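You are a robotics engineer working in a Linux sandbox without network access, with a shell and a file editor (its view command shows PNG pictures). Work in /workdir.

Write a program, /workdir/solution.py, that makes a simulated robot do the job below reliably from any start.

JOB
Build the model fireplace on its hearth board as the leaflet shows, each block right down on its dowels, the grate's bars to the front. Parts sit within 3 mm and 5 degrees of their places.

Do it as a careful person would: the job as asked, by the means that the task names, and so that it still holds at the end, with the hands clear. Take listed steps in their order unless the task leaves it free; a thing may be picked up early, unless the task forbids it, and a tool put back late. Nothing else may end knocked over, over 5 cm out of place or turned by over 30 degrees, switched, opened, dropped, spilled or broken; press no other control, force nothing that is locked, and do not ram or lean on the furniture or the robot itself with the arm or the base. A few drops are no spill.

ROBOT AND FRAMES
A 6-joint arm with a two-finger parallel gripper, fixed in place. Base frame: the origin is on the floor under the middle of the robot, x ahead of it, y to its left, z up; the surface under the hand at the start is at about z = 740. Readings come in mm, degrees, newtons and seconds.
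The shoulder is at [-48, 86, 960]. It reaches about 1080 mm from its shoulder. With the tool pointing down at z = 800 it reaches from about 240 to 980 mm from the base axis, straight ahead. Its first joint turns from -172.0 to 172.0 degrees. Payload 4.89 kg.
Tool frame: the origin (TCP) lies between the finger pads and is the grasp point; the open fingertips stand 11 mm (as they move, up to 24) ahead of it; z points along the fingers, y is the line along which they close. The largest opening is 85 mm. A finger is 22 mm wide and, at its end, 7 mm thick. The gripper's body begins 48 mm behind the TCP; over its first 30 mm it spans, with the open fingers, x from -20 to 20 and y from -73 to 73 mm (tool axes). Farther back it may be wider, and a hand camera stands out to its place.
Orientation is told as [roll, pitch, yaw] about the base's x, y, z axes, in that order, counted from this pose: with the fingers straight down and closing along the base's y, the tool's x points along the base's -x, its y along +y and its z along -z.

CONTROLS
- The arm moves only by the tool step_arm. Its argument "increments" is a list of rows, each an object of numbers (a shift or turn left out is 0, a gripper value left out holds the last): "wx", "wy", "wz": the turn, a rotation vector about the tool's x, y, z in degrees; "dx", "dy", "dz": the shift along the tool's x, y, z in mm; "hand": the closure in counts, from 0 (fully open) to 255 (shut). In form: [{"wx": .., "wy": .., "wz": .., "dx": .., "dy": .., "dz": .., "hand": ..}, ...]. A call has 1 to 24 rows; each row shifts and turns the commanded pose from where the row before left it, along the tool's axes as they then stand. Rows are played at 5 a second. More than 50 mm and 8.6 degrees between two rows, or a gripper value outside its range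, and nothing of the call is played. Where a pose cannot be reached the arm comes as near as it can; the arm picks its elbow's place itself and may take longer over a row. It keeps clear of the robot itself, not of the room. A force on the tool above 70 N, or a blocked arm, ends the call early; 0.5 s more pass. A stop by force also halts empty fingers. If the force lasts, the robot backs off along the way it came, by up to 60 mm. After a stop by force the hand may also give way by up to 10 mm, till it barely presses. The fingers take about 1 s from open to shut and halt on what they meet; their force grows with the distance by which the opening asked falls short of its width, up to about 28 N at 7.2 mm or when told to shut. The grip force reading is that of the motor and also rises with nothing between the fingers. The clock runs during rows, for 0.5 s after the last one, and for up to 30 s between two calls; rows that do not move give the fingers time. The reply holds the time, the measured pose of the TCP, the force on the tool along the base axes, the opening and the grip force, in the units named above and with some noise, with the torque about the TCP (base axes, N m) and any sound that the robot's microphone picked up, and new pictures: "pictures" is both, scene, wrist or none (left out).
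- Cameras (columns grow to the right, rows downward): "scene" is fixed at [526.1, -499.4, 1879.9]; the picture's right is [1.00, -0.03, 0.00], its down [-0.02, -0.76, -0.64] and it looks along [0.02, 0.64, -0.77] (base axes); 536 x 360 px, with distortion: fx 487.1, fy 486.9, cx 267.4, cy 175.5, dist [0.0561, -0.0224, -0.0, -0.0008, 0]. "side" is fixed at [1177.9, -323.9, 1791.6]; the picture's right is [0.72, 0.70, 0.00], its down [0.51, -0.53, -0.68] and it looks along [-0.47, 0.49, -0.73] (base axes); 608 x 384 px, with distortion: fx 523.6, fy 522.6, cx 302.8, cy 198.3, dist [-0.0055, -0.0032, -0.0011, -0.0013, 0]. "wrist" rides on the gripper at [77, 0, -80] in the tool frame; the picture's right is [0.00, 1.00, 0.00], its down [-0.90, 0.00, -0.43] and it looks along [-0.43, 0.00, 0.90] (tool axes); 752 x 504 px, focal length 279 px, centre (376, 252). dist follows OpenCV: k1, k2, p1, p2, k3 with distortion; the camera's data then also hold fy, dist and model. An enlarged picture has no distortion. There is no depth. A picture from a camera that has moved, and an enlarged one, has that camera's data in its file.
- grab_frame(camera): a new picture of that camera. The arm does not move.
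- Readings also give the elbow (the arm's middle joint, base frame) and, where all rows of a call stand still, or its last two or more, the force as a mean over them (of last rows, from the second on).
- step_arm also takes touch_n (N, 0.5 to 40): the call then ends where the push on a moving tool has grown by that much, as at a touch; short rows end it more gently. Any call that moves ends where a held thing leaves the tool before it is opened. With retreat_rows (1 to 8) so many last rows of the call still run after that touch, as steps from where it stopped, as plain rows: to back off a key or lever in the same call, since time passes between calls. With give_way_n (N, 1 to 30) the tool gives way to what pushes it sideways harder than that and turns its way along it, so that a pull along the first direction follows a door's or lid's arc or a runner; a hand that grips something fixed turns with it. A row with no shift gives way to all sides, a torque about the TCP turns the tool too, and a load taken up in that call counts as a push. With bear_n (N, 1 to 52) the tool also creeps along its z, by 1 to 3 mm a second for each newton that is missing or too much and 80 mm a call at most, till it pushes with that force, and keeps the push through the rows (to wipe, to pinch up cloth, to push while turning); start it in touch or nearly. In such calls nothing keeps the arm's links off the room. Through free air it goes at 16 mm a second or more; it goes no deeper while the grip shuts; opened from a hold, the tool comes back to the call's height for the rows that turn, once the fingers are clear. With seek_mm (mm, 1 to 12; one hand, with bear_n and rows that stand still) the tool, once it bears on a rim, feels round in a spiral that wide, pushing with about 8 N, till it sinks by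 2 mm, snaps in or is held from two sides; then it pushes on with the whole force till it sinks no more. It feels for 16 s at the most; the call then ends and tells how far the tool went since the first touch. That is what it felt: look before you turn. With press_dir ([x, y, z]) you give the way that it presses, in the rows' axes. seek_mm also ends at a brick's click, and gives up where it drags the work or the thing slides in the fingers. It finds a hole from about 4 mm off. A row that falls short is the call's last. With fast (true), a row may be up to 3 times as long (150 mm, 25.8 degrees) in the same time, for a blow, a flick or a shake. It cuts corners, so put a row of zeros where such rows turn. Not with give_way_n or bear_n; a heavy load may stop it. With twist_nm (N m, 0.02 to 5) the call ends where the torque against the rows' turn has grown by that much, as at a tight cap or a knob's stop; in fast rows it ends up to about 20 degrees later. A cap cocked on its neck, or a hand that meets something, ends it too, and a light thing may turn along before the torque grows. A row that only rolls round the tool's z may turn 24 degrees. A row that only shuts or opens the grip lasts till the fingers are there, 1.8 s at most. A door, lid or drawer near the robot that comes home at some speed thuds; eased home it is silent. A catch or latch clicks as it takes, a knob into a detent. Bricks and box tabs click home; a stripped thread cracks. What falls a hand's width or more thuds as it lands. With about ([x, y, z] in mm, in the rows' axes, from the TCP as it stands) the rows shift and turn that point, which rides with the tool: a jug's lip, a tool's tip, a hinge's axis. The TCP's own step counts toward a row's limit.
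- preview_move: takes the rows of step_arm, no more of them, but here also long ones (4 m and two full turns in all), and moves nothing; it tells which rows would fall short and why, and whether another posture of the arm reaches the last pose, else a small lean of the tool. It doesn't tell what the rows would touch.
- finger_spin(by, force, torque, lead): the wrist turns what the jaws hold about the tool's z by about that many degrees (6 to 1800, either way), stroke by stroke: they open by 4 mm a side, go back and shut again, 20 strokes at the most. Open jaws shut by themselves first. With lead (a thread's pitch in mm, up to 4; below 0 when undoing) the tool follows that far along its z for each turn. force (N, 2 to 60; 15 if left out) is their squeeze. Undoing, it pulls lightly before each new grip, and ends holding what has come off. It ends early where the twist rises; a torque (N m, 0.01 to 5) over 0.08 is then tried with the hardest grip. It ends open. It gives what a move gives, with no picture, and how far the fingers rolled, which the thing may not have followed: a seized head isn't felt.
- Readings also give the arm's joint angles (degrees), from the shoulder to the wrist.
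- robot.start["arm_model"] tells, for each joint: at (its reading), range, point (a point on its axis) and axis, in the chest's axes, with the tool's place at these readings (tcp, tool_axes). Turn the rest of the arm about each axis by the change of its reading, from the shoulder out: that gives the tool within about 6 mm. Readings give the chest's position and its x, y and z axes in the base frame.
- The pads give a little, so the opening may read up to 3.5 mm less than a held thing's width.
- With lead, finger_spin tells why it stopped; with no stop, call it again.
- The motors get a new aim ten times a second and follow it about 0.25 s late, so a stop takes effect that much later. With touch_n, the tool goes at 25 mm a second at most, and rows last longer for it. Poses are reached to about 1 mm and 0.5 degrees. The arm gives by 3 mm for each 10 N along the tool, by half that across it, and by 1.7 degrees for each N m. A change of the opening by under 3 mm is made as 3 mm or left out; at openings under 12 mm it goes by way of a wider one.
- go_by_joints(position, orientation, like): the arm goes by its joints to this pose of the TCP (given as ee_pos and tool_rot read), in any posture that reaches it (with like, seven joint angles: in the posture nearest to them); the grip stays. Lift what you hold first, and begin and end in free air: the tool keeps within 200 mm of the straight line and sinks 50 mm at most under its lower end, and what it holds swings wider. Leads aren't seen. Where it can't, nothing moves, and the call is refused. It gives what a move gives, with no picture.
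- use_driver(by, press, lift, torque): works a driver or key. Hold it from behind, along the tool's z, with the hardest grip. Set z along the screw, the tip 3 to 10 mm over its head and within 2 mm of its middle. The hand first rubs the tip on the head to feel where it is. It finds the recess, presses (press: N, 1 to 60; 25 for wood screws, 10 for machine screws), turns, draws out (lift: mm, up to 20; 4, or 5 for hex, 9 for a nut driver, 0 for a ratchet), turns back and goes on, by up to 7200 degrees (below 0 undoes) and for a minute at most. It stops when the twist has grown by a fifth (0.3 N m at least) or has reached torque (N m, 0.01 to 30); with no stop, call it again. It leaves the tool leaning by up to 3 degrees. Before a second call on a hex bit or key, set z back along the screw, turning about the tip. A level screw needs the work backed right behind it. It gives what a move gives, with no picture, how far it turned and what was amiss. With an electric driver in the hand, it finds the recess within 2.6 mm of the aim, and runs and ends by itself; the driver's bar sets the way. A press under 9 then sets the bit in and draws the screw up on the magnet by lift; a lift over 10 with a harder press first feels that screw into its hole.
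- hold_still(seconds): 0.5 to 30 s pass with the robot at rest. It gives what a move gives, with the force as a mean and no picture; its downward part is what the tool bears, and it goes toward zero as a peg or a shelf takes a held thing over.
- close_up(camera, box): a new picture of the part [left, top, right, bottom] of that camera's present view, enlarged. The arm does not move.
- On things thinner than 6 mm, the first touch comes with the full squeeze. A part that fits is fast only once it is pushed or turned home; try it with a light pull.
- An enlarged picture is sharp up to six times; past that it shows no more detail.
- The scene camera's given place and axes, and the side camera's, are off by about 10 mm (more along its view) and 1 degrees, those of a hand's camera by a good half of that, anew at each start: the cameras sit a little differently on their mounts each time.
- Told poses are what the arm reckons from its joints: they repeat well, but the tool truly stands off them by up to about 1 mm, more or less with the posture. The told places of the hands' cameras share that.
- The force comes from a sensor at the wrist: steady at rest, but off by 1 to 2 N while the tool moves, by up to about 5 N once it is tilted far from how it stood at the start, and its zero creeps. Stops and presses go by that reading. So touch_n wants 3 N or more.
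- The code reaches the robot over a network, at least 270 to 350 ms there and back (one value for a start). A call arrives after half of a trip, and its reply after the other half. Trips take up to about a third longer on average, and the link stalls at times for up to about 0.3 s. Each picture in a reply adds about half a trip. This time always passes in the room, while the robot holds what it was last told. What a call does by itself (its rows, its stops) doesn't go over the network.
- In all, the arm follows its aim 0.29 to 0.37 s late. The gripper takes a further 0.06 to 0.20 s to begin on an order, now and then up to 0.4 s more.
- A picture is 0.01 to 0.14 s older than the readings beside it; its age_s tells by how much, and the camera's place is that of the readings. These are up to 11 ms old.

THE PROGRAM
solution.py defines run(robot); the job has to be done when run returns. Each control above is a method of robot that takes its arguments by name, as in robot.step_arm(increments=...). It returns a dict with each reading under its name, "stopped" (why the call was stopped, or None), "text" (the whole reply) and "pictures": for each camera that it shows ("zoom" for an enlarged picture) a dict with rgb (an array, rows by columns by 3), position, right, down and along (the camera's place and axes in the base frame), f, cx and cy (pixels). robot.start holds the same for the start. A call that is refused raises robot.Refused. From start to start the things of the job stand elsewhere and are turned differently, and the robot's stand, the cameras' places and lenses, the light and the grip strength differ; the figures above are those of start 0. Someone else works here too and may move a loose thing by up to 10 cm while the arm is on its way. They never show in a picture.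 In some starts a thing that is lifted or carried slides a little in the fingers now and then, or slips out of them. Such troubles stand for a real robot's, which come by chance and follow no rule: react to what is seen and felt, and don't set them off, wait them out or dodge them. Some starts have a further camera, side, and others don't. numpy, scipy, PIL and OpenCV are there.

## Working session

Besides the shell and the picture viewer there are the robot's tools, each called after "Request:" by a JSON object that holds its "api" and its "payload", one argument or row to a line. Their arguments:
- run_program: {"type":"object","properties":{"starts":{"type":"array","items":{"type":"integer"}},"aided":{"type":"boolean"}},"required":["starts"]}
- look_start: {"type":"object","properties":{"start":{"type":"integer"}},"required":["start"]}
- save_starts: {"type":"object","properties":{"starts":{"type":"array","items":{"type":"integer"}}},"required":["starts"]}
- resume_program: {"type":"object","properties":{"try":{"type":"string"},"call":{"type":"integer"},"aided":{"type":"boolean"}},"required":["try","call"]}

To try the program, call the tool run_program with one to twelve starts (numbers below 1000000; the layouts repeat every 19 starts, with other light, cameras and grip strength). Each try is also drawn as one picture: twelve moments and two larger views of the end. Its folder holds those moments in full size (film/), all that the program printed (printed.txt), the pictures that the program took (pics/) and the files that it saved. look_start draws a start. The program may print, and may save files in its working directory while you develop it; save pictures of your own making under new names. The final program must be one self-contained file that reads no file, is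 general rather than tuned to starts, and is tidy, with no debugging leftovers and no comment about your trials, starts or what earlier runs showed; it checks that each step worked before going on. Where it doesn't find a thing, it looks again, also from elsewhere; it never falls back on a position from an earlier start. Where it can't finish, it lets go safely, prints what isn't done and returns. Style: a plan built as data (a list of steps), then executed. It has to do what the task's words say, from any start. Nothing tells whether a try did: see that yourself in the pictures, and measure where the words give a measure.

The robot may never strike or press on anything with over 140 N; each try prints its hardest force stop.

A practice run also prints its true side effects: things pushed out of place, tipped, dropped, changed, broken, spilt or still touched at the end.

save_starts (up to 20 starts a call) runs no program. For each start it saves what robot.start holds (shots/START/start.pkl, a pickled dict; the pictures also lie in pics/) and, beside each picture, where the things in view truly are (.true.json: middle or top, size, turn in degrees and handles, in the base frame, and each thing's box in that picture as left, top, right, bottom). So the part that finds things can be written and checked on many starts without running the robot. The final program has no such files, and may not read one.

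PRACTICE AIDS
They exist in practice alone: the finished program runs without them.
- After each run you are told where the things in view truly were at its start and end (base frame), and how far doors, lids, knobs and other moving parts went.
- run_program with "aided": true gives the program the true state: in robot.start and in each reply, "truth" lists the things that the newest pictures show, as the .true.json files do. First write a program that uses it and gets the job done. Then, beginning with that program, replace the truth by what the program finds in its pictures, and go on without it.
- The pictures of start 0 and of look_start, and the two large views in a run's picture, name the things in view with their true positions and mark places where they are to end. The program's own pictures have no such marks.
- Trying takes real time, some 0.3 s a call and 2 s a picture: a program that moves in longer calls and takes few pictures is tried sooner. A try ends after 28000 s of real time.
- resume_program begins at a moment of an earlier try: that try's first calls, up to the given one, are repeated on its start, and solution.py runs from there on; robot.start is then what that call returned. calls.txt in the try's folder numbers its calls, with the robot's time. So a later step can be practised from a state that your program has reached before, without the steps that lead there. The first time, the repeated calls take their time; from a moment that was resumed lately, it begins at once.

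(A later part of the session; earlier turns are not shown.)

```bash
cd /workdir && wc -l src/*.py && cat build.sh && ls tmp | head -80
```

```text
   22 src/00_head.py
  151 src/10_geom.py
  220 src/20_parts.py
  182 src/30_arm.py
  345 src/40_vision.py
  178 src/45_search.py
  306 src/50_room.py
  155 src/60_scout.py
  235 src/70_build.py
 1794 total
#!/bin/sh
# with a dev file: keep the note lines; without: the final program
if [ -n "$1" ]; then cat src/[0-9]*.py "$@" > solution.py
else cat src/[0-9]*.py | grep -Ev '^\s*note(_sure)?\(' > solution.py; fi
python3 -m py_compile solution.py
_all.py
a.png
a.txt
a2.png
b.png
b.txt
ba.py
ba2.py
base.py
cams.pkl
col.py
collect.py
dev.py
ed.py
exp_wall.py
h1.py
hooks.py
hull0.py
lay.png
lay.py
m0.png
m1.png
m2.png
mk.py
mos.py
o.png
ov.py
panel1.png
panel10.png
panel11.png
panel12.png
panel2.png
panel3.png
panel4.png
panel5.png
panel6.png
panel7.png
panel8.png
panel9.png
plan0.png
plan1.png
plan10.png
plan11.png
plan17.png
plan2.png
plan3.png
plan4.png
plan5.png
plan6.png
plan7.png
plan9.png
rooms.py
s1.py
s2.py
s3.py
s4.py
s5.py
s6.py
s7.py
sum.py
t1.py
t10.py
t11.py
t12.py
t13.py
t14.py
t15.py
t16.py
t2.py
t3.py
t4.py
t5.py
t6.py
t7.py
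t8.py
t9.py
tables.pkl
v1.py
v2.py
v3.py
```

```bash
cd /workdir && cat src/00_head.py src/10_geom.py src/20_parts.py src/30_arm.py
```

```text
"""Build the model fireplace on its hearth board, in the order of the leaflet.

Lengths are in mm and angles in degrees; a pose is a 4 x 4 matrix. Everything is found
with the wrist camera, whose mount is first calibrated on the hearth board.
"""
import copy
import functools
import itertools
from collections import Counter
from dataclasses import dataclass, field

import cv2
import numpy as np
from scipy import fft
from scipy.spatial import ConvexHull
from scipy.spatial.transform import Rotation


class Trouble(Exception):
    """A step did not go as it should."""


# ---------------------------------------------------------------- geometry

def pose(x=0.0, y=0.0, z=0.0, rx=0.0, ry=0.0, rz=0.0):
    """A shift and a rotation vector as a pose."""
    t = np.eye(4)
    t[:3, :3] = cv2.Rodrigues(np.radians([float(rx), float(ry), float(rz)]))[0]
    t[:3, 3] = x, y, z
    return t


def numbers(t):
    """The shift and the rotation vector of a pose."""
    return np.r_[t[:3, 3], Rotation.from_matrix(t[:3, :3]).as_rotvec(degrees=True)]


def inverse(t):
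    back = np.eye(4)
    back[:3, :3] = t[:3, :3].T
    back[:3, 3] = -t[:3, :3].T @ t[:3, 3]
    return back


def apply(t, points):
    return np.asarray(points, float) @ t[:3, :3].T + t[:3, 3]


def moved(t, shift):
    """The pose shifted along the base axes."""
    t = t.copy()
    t[:3, 3] += shift
    return t


def raised(t, height):
    return moved(t, [0.0, 0.0, height])


def heading(vector):
    return float(np.degrees(np.arctan2(vector[1], vector[0])))


def wrapped(angle):
    return (angle + 180.0) % 360.0 - 180.0


def unit(vector):
    return vector / np.maximum(np.linalg.norm(vector, axis=-1, keepdims=True), 1e-9)


def apart(a, b):
    """The distance and the angle between two poses."""
    d = numbers(inverse(a) @ b)
    return float(np.linalg.norm(d[:3])), float(np.linalg.norm(d[3:]))


def facing_down(normal):
    """The least turn that makes a direction point straight down."""
    axis = np.cross(normal, [0, 0, -1]) + [1e-9, 0, 0]
    return pose(0, 0, 0, *(axis / np.linalg.norm(axis) * np.degrees(np.arccos(np.clip(-normal[2], -1, 1)))))


def box(x0, x1, y0, y1, z0, z1):
    return np.array([[x0, y0, z0], [x1, y1, z1]], float)


def block(length, width, height):
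    return box(-length / 2, length / 2, -width / 2, width / 2, 0, height)


def corners(b):
    return np.array(list(itertools.product(*b.T)))


class Boxes:
    """A set of oriented boxes: the pose of each one's middle, and its half sizes."""

    def __init__(self, poses, halves):
        self.poses = np.reshape(poses, (-1, 4, 4))
        self.halves = np.reshape(halves, (-1, 3))

    @classmethod
    def of(cls, limits, frame=np.eye(4)):
        return cls(frame @ pose(*limits.mean(0)), (limits[1] - limits[0]) / 2)

    @classmethod
    def joined(cls, sets):
        return cls(np.vstack([s.poses for s in sets]), np.vstack([s.halves for s in sets]))

    def at(self, poses):
        """The set at a pose, or once at each of several."""
        poses = np.reshape(poses, (-1, 1, 4, 4))
        return Boxes(poses @ self.poses, np.tile(self.halves, (len(poses), 1)))

    def grown(self, margin):
        return Boxes(self.poses, self.halves + margin)

    def _along_axes(self, other, i, j):
        """For pairs of boxes: the axes that may part them, and their offset and extent along each."""
        a, b = self.poses[i, :3, :3], other.poses[j, :3, :3]
        own, theirs = a.transpose(0, 2, 1), b.transpose(0, 2, 1)
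        crossed = np.cross(own[:, :, None], theirs[:, None]).reshape(-1, 9, 3)
        axes = unit(np.hstack([own, theirs, crossed]) + 1e-7)
        offset = axes @ (self.poses[i, :3, 3:] - other.poses[j, :3, 3:])
        extent = np.abs(axes @ a) @ self.halves[i, :, None] + np.abs(axes @ b) @ other.halves[j, :, None]
        return axes, offset[..., 0], extent[..., 0]

    def _bounds(self):
        return self.poses[:, :3, 3], (np.abs(self.poses[:, :3, :3]) @ self.halves[..., None])[..., 0]

    def _near(self, other, far):
        (own, own_size), (theirs, their_size) = self._bounds(), other._bounds()
        return np.nonzero((np.abs(own[:, None] - theirs) < own_size[:, None] + their_size + far).all(-1))

    def gap(self, other, far=30.0):
        """The least room between the two sets; negative where they overlap."""
        _, offset, extent = self._along_axes(other, *self._near(other, far))
        return float((np.abs(offset) - extent).max(1).min(initial=far))

    def lifts(self, other):
        """How far each box has to rise to be over the other set; -inf where it passes beside it."""
        i, j = self._near(other, [0, 0, np.inf])
        axes, offset, extent = self._along_axes(other, i, j)
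        ends = np.stack([-extent - offset, extent - offset]) / axes[..., 2]
        enter, leave = ends.min(0).max(1), ends.max(0).min(1)
        lifts = np.full(len(self.poses), -np.inf)
        np.maximum.at(lifts, i[enter < leave], leave[enter < leave])
        return lifts


DOWN = np.diag([-1.0, 1.0, -1.0, 1.0])


def tool_poses(values):
    """Poses from rows of x, y, z, yaw, pitch and roll."""
    poses = np.tile(np.eye(4), (len(values), 1, 1))
    poses[:, :3, :3] = Rotation.from_euler("xyz", values[:, :2:-1] * [1, -1, 1], degrees=True).as_matrix()
    poses[:, :3, 3] = values[:, :3]
    return poses @ DOWN


def tool_pose(position, yaw, pitch=0.0, roll=0.0):
    """Fingers down and the camera facing along yaw; pitch swings the fingers that way."""
    return tool_poses(np.array([[*position, yaw, pitch, roll]], float))[0]


def tool_angles(t):
    """The yaw, pitch and roll that tool_pose takes."""
    roll, pitch, yaw = Rotation.from_matrix((t @ DOWN)[:3, :3]).as_euler("xyz", degrees=True)
    return np.array([yaw, -pitch, roll])


# ---------------------------------------------------------------- the kit

DOWEL = 7.0
SLAB_TOP = 37.0

# Each finish as yellowness, redness and brightness, counted from the table's wood.
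FINISH = {
    "wood": (0.0, 0.0, 0.0), "board": (0.15, 0.13, -0.15),
    "stone": (-0.32, 0.0, -0.15), "slate": (-0.37, 0.0, -0.65), "soot": (-0.32, 0.0, -0.95),
    "iron": (-0.28, 0.0, -1.5), "clay": (0.1, 0.42, -0.7), "bark": (-0.12, 0.12, -1.0),
    "log": (0.02, 0.06, -0.2), "paper": (-0.29, 0.0, 0.15), "tape": (-0.24, -0.03, 0.1),
    "hand": (-0.28, 0.0, -1.5),
}


class Solid:
    """A convex piece of one finish."""

    def __init__(self, finish, points, frame=np.eye(4)):
        self.finish, self.own, self.frame = finish, points, frame
        self.points = apply(frame, points)
        self.planes = np.unique(ConvexHull(self.points).equations.round(5), axis=0)
        self.boxes = Boxes.of(np.array([np.min(points, 0), np.max(points, 0)]), frame)

    def hit(self, origin, rays):
        """How far along each ray the piece is met; inf for a miss."""
        gap = -(self.planes[:, :3] @ origin + self.planes[:, 3])
        slope = rays @ self.planes[:, :3].T
        with np.errstate(divide="ignore", invalid="ignore"):
            along = gap / slope
        enter = np.where(slope < 0, along, 0).max(1)
        leave = np.where(slope >= 0, along, np.inf).min(1)
        return np.where(enter < leave, enter, np.inf)


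def cuboid(finish, *limits):
    return Solid(finish, corners(box(*limits)))


def prism(finish, profile, half_width):
    return Solid(finish, [(x, y, z) for x, z in profile for y in (-half_width, half_width)])


def turned(finish, profile, x=0.0, y=0.0, z=0.0, sides=12):
    angles = np.arange(sides) * 2 * np.pi / sides
    return Solid(finish, [(x + r * np.cos(a), y + r * np.sin(a), z + h)
                          for r, h in profile for a in angles])


def dowels(places, z):
    return [turned("wood", [(2.55, 0), (2.55, 4.8), (1.4, DOWEL)], x, y, z) for x, y in places]


@dataclass(eq=False)
class Kind:
    """A part, in its own frame: the origin is under its middle, and its front faces -y.

    turns leave it alike, margin is the doubt about its shape, and berth the room left in passing it.
    """

    name: str
    size: tuple
    solids: list
    turns: tuple = (0, 180)
    margin: float = 0.0
    berth: float = 15.0

    def __post_init__(self):
        self.body = block(*self.size)
        self.points = np.vstack([s.points for s in self.solids])
        self.boxes = Boxes.joined([s.boxes for s in self.solids])

    def rests(self):
        """The poses in which the part can lie on a table, with its middle over the origin; upright first."""
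        planes, middle = ConvexHull(self.points).equations, self.body.mean(0)
        found = []
        for plane in sorted(planes, key=lambda p: p[2]):
            height = -plane[:3] @ middle - plane[3]
            steady = (planes[:, :3] @ (middle + height * plane[:3]) + planes[:, 3]).max() < 0.05
            alike = [-rest[2, :3] @ apply(pose(rz=turn), plane[:3]) for rest in found for turn in self.turns]
            if steady and max(alike, default=0) < 0.95:
                found.append(pose(z=height) @ facing_down(plane[:3]) @ pose(*-middle))
        return found


def masonry(name, length, width, height, pegs=()):
    """A brick block; its facing stands a little proud of its body."""
    x, y = length / 2 + 0.3, width / 2 + 0.2
    return Kind(name, (length, width, height),
                [cuboid("stone", -x, x, -y, y, 0, height)] + dowels([(p, 0) for p in pegs], height))


HEARTH = Kind("hearth board", (270, 135, 20), [
    cuboid("board", -135, 135, -67.5, 67.5, 0, 20),
    cuboid("stone", -104.7, 104.7, -28.0, 49.5, 20, SLAB_TOP),
    cuboid("soot", -16, 16, 5.7, 33.7, SLAB_TOP - 0.1, SLAB_TOP + 0.05),
] + dowels([(s * x, y) for s in (-1, 1) for x, y in
            [(76.2, 6.7), (76.2, 38.7), (40.0, 42.2), (22.5, 15.7)]], SLAB_TOP), turns=(0,))
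GRATE = Kind("fire grate", (26, 20, 13), [
    cuboid("iron", -12.7, 12.7, -10, 8, 0, 12.6), cuboid("iron", -13, 13, 7.8, 10, 0, 20.7),
], turns=(0,))
RACK = Kind("log rack", (30, 24, 21), [
    cuboid("iron", -15, -13.9, -12, 12, 0, 22.3), cuboid("iron", 13.9, 15, -12, 12, 0, 22.3),
    cuboid("bark", -13.9, 13.9, -11.8, 11.8, 0, 17.5),
    prism("bark", [(2.3, 21.1), (4.7, 17.5), (2.3, 17.5)], 12.1),
    prism("bark", [(8.6, 21.4), (13.5, 19.7), (13.5, 17.5), (8.6, 17.5)], 12.1),
    prism("log", [(-13.2, 0), (-4.6, 0), (-4.6, 17.5), (-7, 20.7), (-12.8, 19.6)], 12.3),
    prism("log", [(-3.8, 0), (4.2, 0), (4.2, 17.5), (2.2, 21), (-2.5, 20.4), (-3.8, 17)], 12.3),
    prism("log", [(5.4, 0), (13.2, 0), (13.2, 19.4), (8.5, 21.3), (5.2, 18.5)], 12.3),
], turns=(0,))
BREAST = Kind("chimney breast", (56, 39, 77.5), [
    cuboid("stone", -28.2, 28.2, -19.6, 19.6, 26, 77.5),
    cuboid("stone", -28.2, -16.5, -19.6, 19.6, 0, 26), cuboid("stone", 16.5, 28.2, -19.6, 19.6, 0, 26),
    cuboid("stone", -26, -16.5, -28, -19.6, 0, 36), cuboid("stone", 16.5, 26, -28, -19.6, 0, 36),
    cuboid("stone", -16.5, 16.5, -28, -19.6, 26, 36), cuboid("clay", -28, 28, -32.5, -19.6, 36, 41),
], turns=(0,))
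PIER = masonry("brick pier", 20, 53, 77.5, [0])
PANEL = masonry("wall panel", 131, 14, 77.5)
LINTEL = masonry("lintel", 172.3, 53.3, 15, [-14, 14])
WIDE = masonry("wide chimney block", 56, 48, 55.5, [-14, 14])
SLIM = masonry("slim chimney block", 46, 32, 56, [-14, 14])
COPING = Kind("chimney coping", (56, 42, 12),
              [cuboid("slate", -28, 28, -21, 21, 0, 12)] + dowels([(0, 0)], 12))
POT = Kind("chimney pot", (17, 17, 23), [
    turned("clay", [(8.5, 0), (8.5, 3), (7.4, 8), (7.0, 20)], sides=24),
    turned("clay", [(8.45, 20), (8.45, 23)], sides=24),
], turns=tuple(range(0, 360, 30)))
LEAFLET = Kind("leaflet", (420, 136, 290), [
    Solid("paper", corners(box(-210, 210, 0, 3, 0, 303)), pose(y=-68, rx=-18)),
    Solid("paper", corners(box(-210, 210, -3, 0, 0, 291)), pose(y=68, rx=8)),
    cuboid("paper", -210, 210, -67, 67, 0, 2),
], turns=(0,), margin=6.0)
TAPE = Kind("tape roll", (112, 112, 25), [
    Solid("tape", [apply(pose(rz=a), [r, 0, z]) for r in (40, 56) for a in (-23, -8, 8, 23) for z in (0, 25)],
          pose(rz=turn)) for turn in range(0, 360, 45)
], turns=tuple(range(0, 360, 45)), margin=2.0)


def furniture(length, depth):
    """The table, with the walls behind it and beyond its ends; the origin is on its top."""
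    x, y = length / 2, depth / 2
    return (Kind("table", (length, depth, 0), [cuboid("wood", -x, x, -y, y, -25, 0)]),
            Kind("walls", (0, 0, 0), [cuboid("stone", -x - 300, x + 300, y + 19, y + 100, 0, 900)] + [
                cuboid("stone", a, a + 100, -y, y, 0, 900) for a in (x + 60, -x - 160)], margin=2.0,
                 berth=1.0))


@dataclass(eq=False)
class Thing:
    """A part where it stands."""

    kind: Kind
    pose: np.ndarray

    @property
    def middle(self):
        return apply(self.pose, self.kind.body.mean(0))

    @property
    def points(self):
        return apply(self.pose, self.kind.points)

    @property
    def boxes(self):
        return self.kind.boxes.at(self.pose)

    @property
    def upright(self):
        return self.pose[2, 2] > 0.99


@dataclass
class Gate:
    """An edge that a part has to pass: its height over the part's place, the offsets to try, the pushes."""

    level: float
    offsets: list
    forces: tuple


ON_DOWELS = Gate(DOWEL, sorted(itertools.product((0, 1.5, -1.5, 3, -3), repeat=2),
                               key=lambda offset: np.hypot(*offset))[:13], (4, 12, 25))
BETWEEN_PIERS = Gate(77.5, [(0.5 * k, 1.6) for k in sorted(range(-6, 7), key=abs)], (4,))
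AGAINST_BREAST = Gate(DOWEL, [(0, 0.2), (0, 1.2), (0, -0.8), (0, 2.2)], (4, 12, 20))


@dataclass(eq=False)
class Step:
    """One part of the leaflet: its place on the hearth, the way down, and where it is pressed home."""

    name: str
    kind: Kind
    place: tuple
    gates: tuple = ()
    press: tuple = ()


PLAN = [
    Step("grate", GRATE, (0, 19.7, SLAB_TOP)),
    Step("left log rack", RACK, (-47.2, 15.7, SLAB_TOP)),
    Step("right log rack", RACK, (47.2, 15.7, SLAB_TOP)),
    Step("chimney breast", BREAST, (0, 15.7, SLAB_TOP), (ON_DOWELS,), ((-16, 0), (16, 0))),
    Step("left pier", PIER, (-76.2, 22.7, SLAB_TOP), (ON_DOWELS,), ((0, -16), (0, 16))),
    Step("right pier", PIER, (76.2, 22.7, SLAB_TOP), (ON_DOWELS,), ((0, -16), (0, 16))),
    Step("wall panel", PANEL, (0, 42.2, SLAB_TOP), (BETWEEN_PIERS, AGAINST_BREAST), ((-44, 0), (44, 0))),
    Step("lintel", LINTEL, (0, 22.7, SLAB_TOP + 77.5), (ON_DOWELS,), ((-72, 0), (72, 0))),
    Step("wide chimney block", WIDE, (0, 22.7, SLAB_TOP + 92.5), (ON_DOWELS,), ((0, 0),)),
    Step("slim chimney block", SLIM, (0, 22.7, SLAB_TOP + 148), (ON_DOWELS,), ((0, 0),)),
    Step("coping", COPING, (0, 22.7, SLAB_TOP + 204), (ON_DOWELS,), ((-14, 0), (14, 0))),
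    Step("chimney pot", POT, (0, 22.7, SLAB_TOP + 216), (ON_DOWELS,), ((0, 0),)),
]


def hearth_with(steps):
    """The hearth board with the parts of some steps on it."""
    solids = [Solid(s.finish, s.own, pose(*step.place) @ s.frame) for step in steps for s in step.kind.solids]
    return Kind(HEARTH.name, HEARTH.size, HEARTH.solids + solids)


# ---------------------------------------------------------------- the arm

OPEN = 85.2
CAMERA = np.array([76.0, 0.0, -81.0])
CAMERA_HOUSING = Boxes.of(box(46, 102, -24, 24, -135, -58))


def tip_length(width):
    """How far the fingertips stand ahead of the TCP at an opening."""
    return float(np.interp(width, [0, 18, 35, 45, 55, 65, 75, OPEN],
                           [24.0, 24.3, 23.2, 21.9, 20.0, 17.7, 14.7, 11.0]))


@functools.lru_cache(maxsize=None)
def hand_shape(shut, wide):
    """The gripper in the tool's frame, as the fingers go between two openings."""
    tip, back, inner, outer = tip_length(shut), tip_length(wide), shut / 2, wide / 2
    knuckle = np.interp(wide, [0, 30, 65, OPEN], [64, 68, 71, 77])
    finger = [box(-11, 11, inner, outer + 7.5, back - 20, tip),
              box(-9, 9, inner, outer + 13, back - 37, tip - 12),
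              box(-20, 20, inner, outer + 31, -60, tip - 37)]
    body = [box(-24, 24, -knuckle, knuckle, -110, -48), box(-66, 46, -46, 46, -290, -78)]
    fingers = [Solid("hand", corners(b), pose(rz=turn)) for b in finger for turn in (0, 180)]
    return Kind("hand", (0, 0, 0), fingers + [Solid("hand", corners(b)) for b in body])


class Kinematics:
    """Closed-form posture of the arm, with its lengths taken from the robot's own model."""

    def __init__(self, start):
        model = start["arm_model"]
        points, axes = np.array(model["point"]) + start["chest position"], np.array(model["axis"])
        self.origin = points[0]
        self.upper, self.fore = (np.linalg.norm(np.cross(points[a] - points[b], axes[1]))
                                 for a, b in [(1, 3), (3, 4)])
        self.link = (points[6] - points[5]) @ -axes[5]
        self.offset = (points[5] - points[0]) @ axes[1]
        self.tool = (np.array(start["ee_pos"]) - points[5]) @ axes[6]
        self.roll_limit = model["range"][6][1] - 3.0

    def posture(self, t):
        """The first and last joints' angles and the places of the others; None if out of reach."""
        wrist = t[:3, 3] - self.tool * t[:3, 2]
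        rel = wrist - self.origin
        radius = np.hypot(rel[0], rel[1])
        if radius < 2 * self.offset:
            return None
        turn = np.arctan2(rel[1], rel[0]) - np.arcsin(self.offset / radius)
        across = np.array([-np.sin(turn), np.cos(turn), 0.0])
        if abs(across @ t[:3, 2]) > 0.87:
            return None
        link = unit(np.cross(t[:3, 2], across))
        reach = wrist - self.link * link - self.offset * across - self.origin
        length = np.linalg.norm(reach)
        roll = np.degrees(np.arctan2(link @ t[:3, 1], -link @ t[:3, 0]))
        if not 280 < length < self.upper + self.fore - 5 or abs(roll) > self.roll_limit:
            return None
        along = (self.upper ** 2 - self.fore ** 2 + length ** 2) / (2 * length)
        elbow = (along * reach + np.sqrt(self.upper ** 2 - along ** 2) * np.cross(reach, across)) / length
        return dict(turn=np.degrees(turn), roll=roll, across=across, joints=[
            self.origin + elbow, self.origin + reach, wrist - self.link * link, wrist])

    def links(self, t):
        """Boxes round the forearm, the wrist and the camera; None if the pose is out of reach."""
        posture = self.posture(t)
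        if posture is None:
            return None
        poses, halves = np.tile(np.eye(4), (3, 1, 1)), np.full((3, 3), 58.0)
        for k, (a, b) in enumerate(itertools.pairwise(posture["joints"])):
            along = unit(b - a)
            side = unit(np.cross(along, posture["across"] if k != 1 else [0, 0, 1]))
            poses[k, :3] = np.stack([along, side, np.cross(along, side), (a + b) / 2], 1)
            halves[k, 0] += np.linalg.norm(b - a) / 2
        return Boxes.joined([Boxes(poses, halves), CAMERA_HOUSING.at(t)])

    def span(self, a, b):
        """Two poses as rows for tool_poses, turned the way round that the last joint allows."""
        ends = [self.posture(a), self.posture(b)]
        first = np.r_[a[:3, 3], tool_angles(a)]
        change = np.r_[b[:3, 3] - a[:3, 3], wrapped(tool_angles(b) - first[3:])]
        if None not in ends:
            wanted = (ends[1]["turn"] - ends[1]["roll"]) - (ends[0]["turn"] - ends[0]["roll"])
            change[3] = wanted + wrapped(change[3] - wanted)
        return np.array([first, first + change])

    @staticmethod
    def rows(stops, step):
        """How many of the arm's rows it takes from each stop to the next."""
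        change = np.diff(stops, axis=0)
        return np.maximum(np.linalg.norm(change[:, :3], axis=1) / step, np.abs(change[:, 3:]).sum(1) / 8.2)

    def through(self, stops, step):
        """Evenly spaced poses through rows for tool_poses; None if any is out of reach."""
        marks = np.r_[0, np.cumsum(self.rows(stops, step) + 1e-6)]
        evenly = np.linspace(0, marks[-1], int(marks[-1]) + 2)[1:]
        path = list(tool_poses(np.stack([np.interp(evenly, marks, column) for column in stops.T], 1)))
        return path if all(self.posture(t) for t in path) else None

    def sweep(self, a, b, step=40.0):
        return self.through(self.span(a, b), step)


class Arm:
    """Turns poses into rows, and keeps track of the commanded pose and of the grip."""

    def __init__(self, robot):
        self.robot = robot
        self.kinematics = Kinematics(robot.start)
        self.reading = robot.start
        self.aim = self.at

    @property
    def at(self):
        roll, pitch, yaw = self.reading["tool_rot"]
        return tool_pose(self.reading["ee_pos"], yaw, -pitch, roll)

    @property
    def width(self):
        return self.reading["width"]

    def _call(self, rows, **options):
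        try:
            self.reading = self.robot.step_arm(increments=rows, **options)
        except self.robot.Refused as refusal:
            raise Trouble(f"a move was refused: {refusal}") from refusal
        return self.reading["stopped"]

    def play(self, path, **options):
        """Go through the poses. Returns why the arm stopped early, or None."""
        for first in range(0, len(path), 24):
            chunk = path[first:first + 24]
            steps = [numbers(inverse(a) @ b) for a, b in zip([self.aim] + chunk, chunk)]
            travel = sum(np.linalg.norm(s[:3]) for s in steps)
            rows = [dict(zip(("dx", "dy", "dz", "wx", "wy", "wz"), map(float, s))) for s in steps]
            stopped = self._call(rows, **options)
            if stopped or apart(chunk[-1], self.at)[0] > 20:
                self.aim = self.at
                return stopped or "the arm fell short"
            drift = numbers(inverse(chunk[-1]) @ self.at)
            self.aim = chunk[-1] @ pose(*(drift * min(0.4, travel / 300)))
        return None

    def line(self, target, step=40.0):
        path = self.kinematics.sweep(self.aim, target, step)
        if path is None:
            raise Trouble("a pose is out of reach")
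        return path

    def follow(self, path):
        """Go through poses in free air."""
        stopped = self.play(path)
        if stopped:
            raise Trouble(stopped)

    def go(self, target, step=40.0):
        self.follow(self.line(target, step))

    def lower(self, depth, force=4.0, step=1.0):
        """Go straight down till the push has grown by a force. Returns whether it did."""
        start, before = self.aim, self.at
        stopped = self.play(self.line(raised(start, -depth), step), touch_n=force)
        if stopped:
            self.aim = raised(start, self.at[2, 3] - before[2, 3])
        elif self.at[2, 3] > self.aim[2, 3] + 1.5:
            self.go(raised(self.aim, self.at[2, 3] - self.aim[2, 3]))
        return bool(stopped)

    def settle(self, target):
        """Come down exactly to a pose, making up on the last few mm for the play in the joints."""
        path = self.line(raised(target, 3), 3)
        for height in (3, 2, 1, 0):
            stopped = self.play(path, touch_n=8)
            if stopped:
                raise Trouble(stopped)
            error = numbers(inverse(self.at) @ raised(target, height))
            path = [raised(self.aim @ pose(*(0.8 * error)), -1)]

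    def set_width(self, width):
        counts = int(np.clip(round((OPEN - width) * 255 / OPEN), 0, 255))
        self._call([dict(hand=counts)])
```

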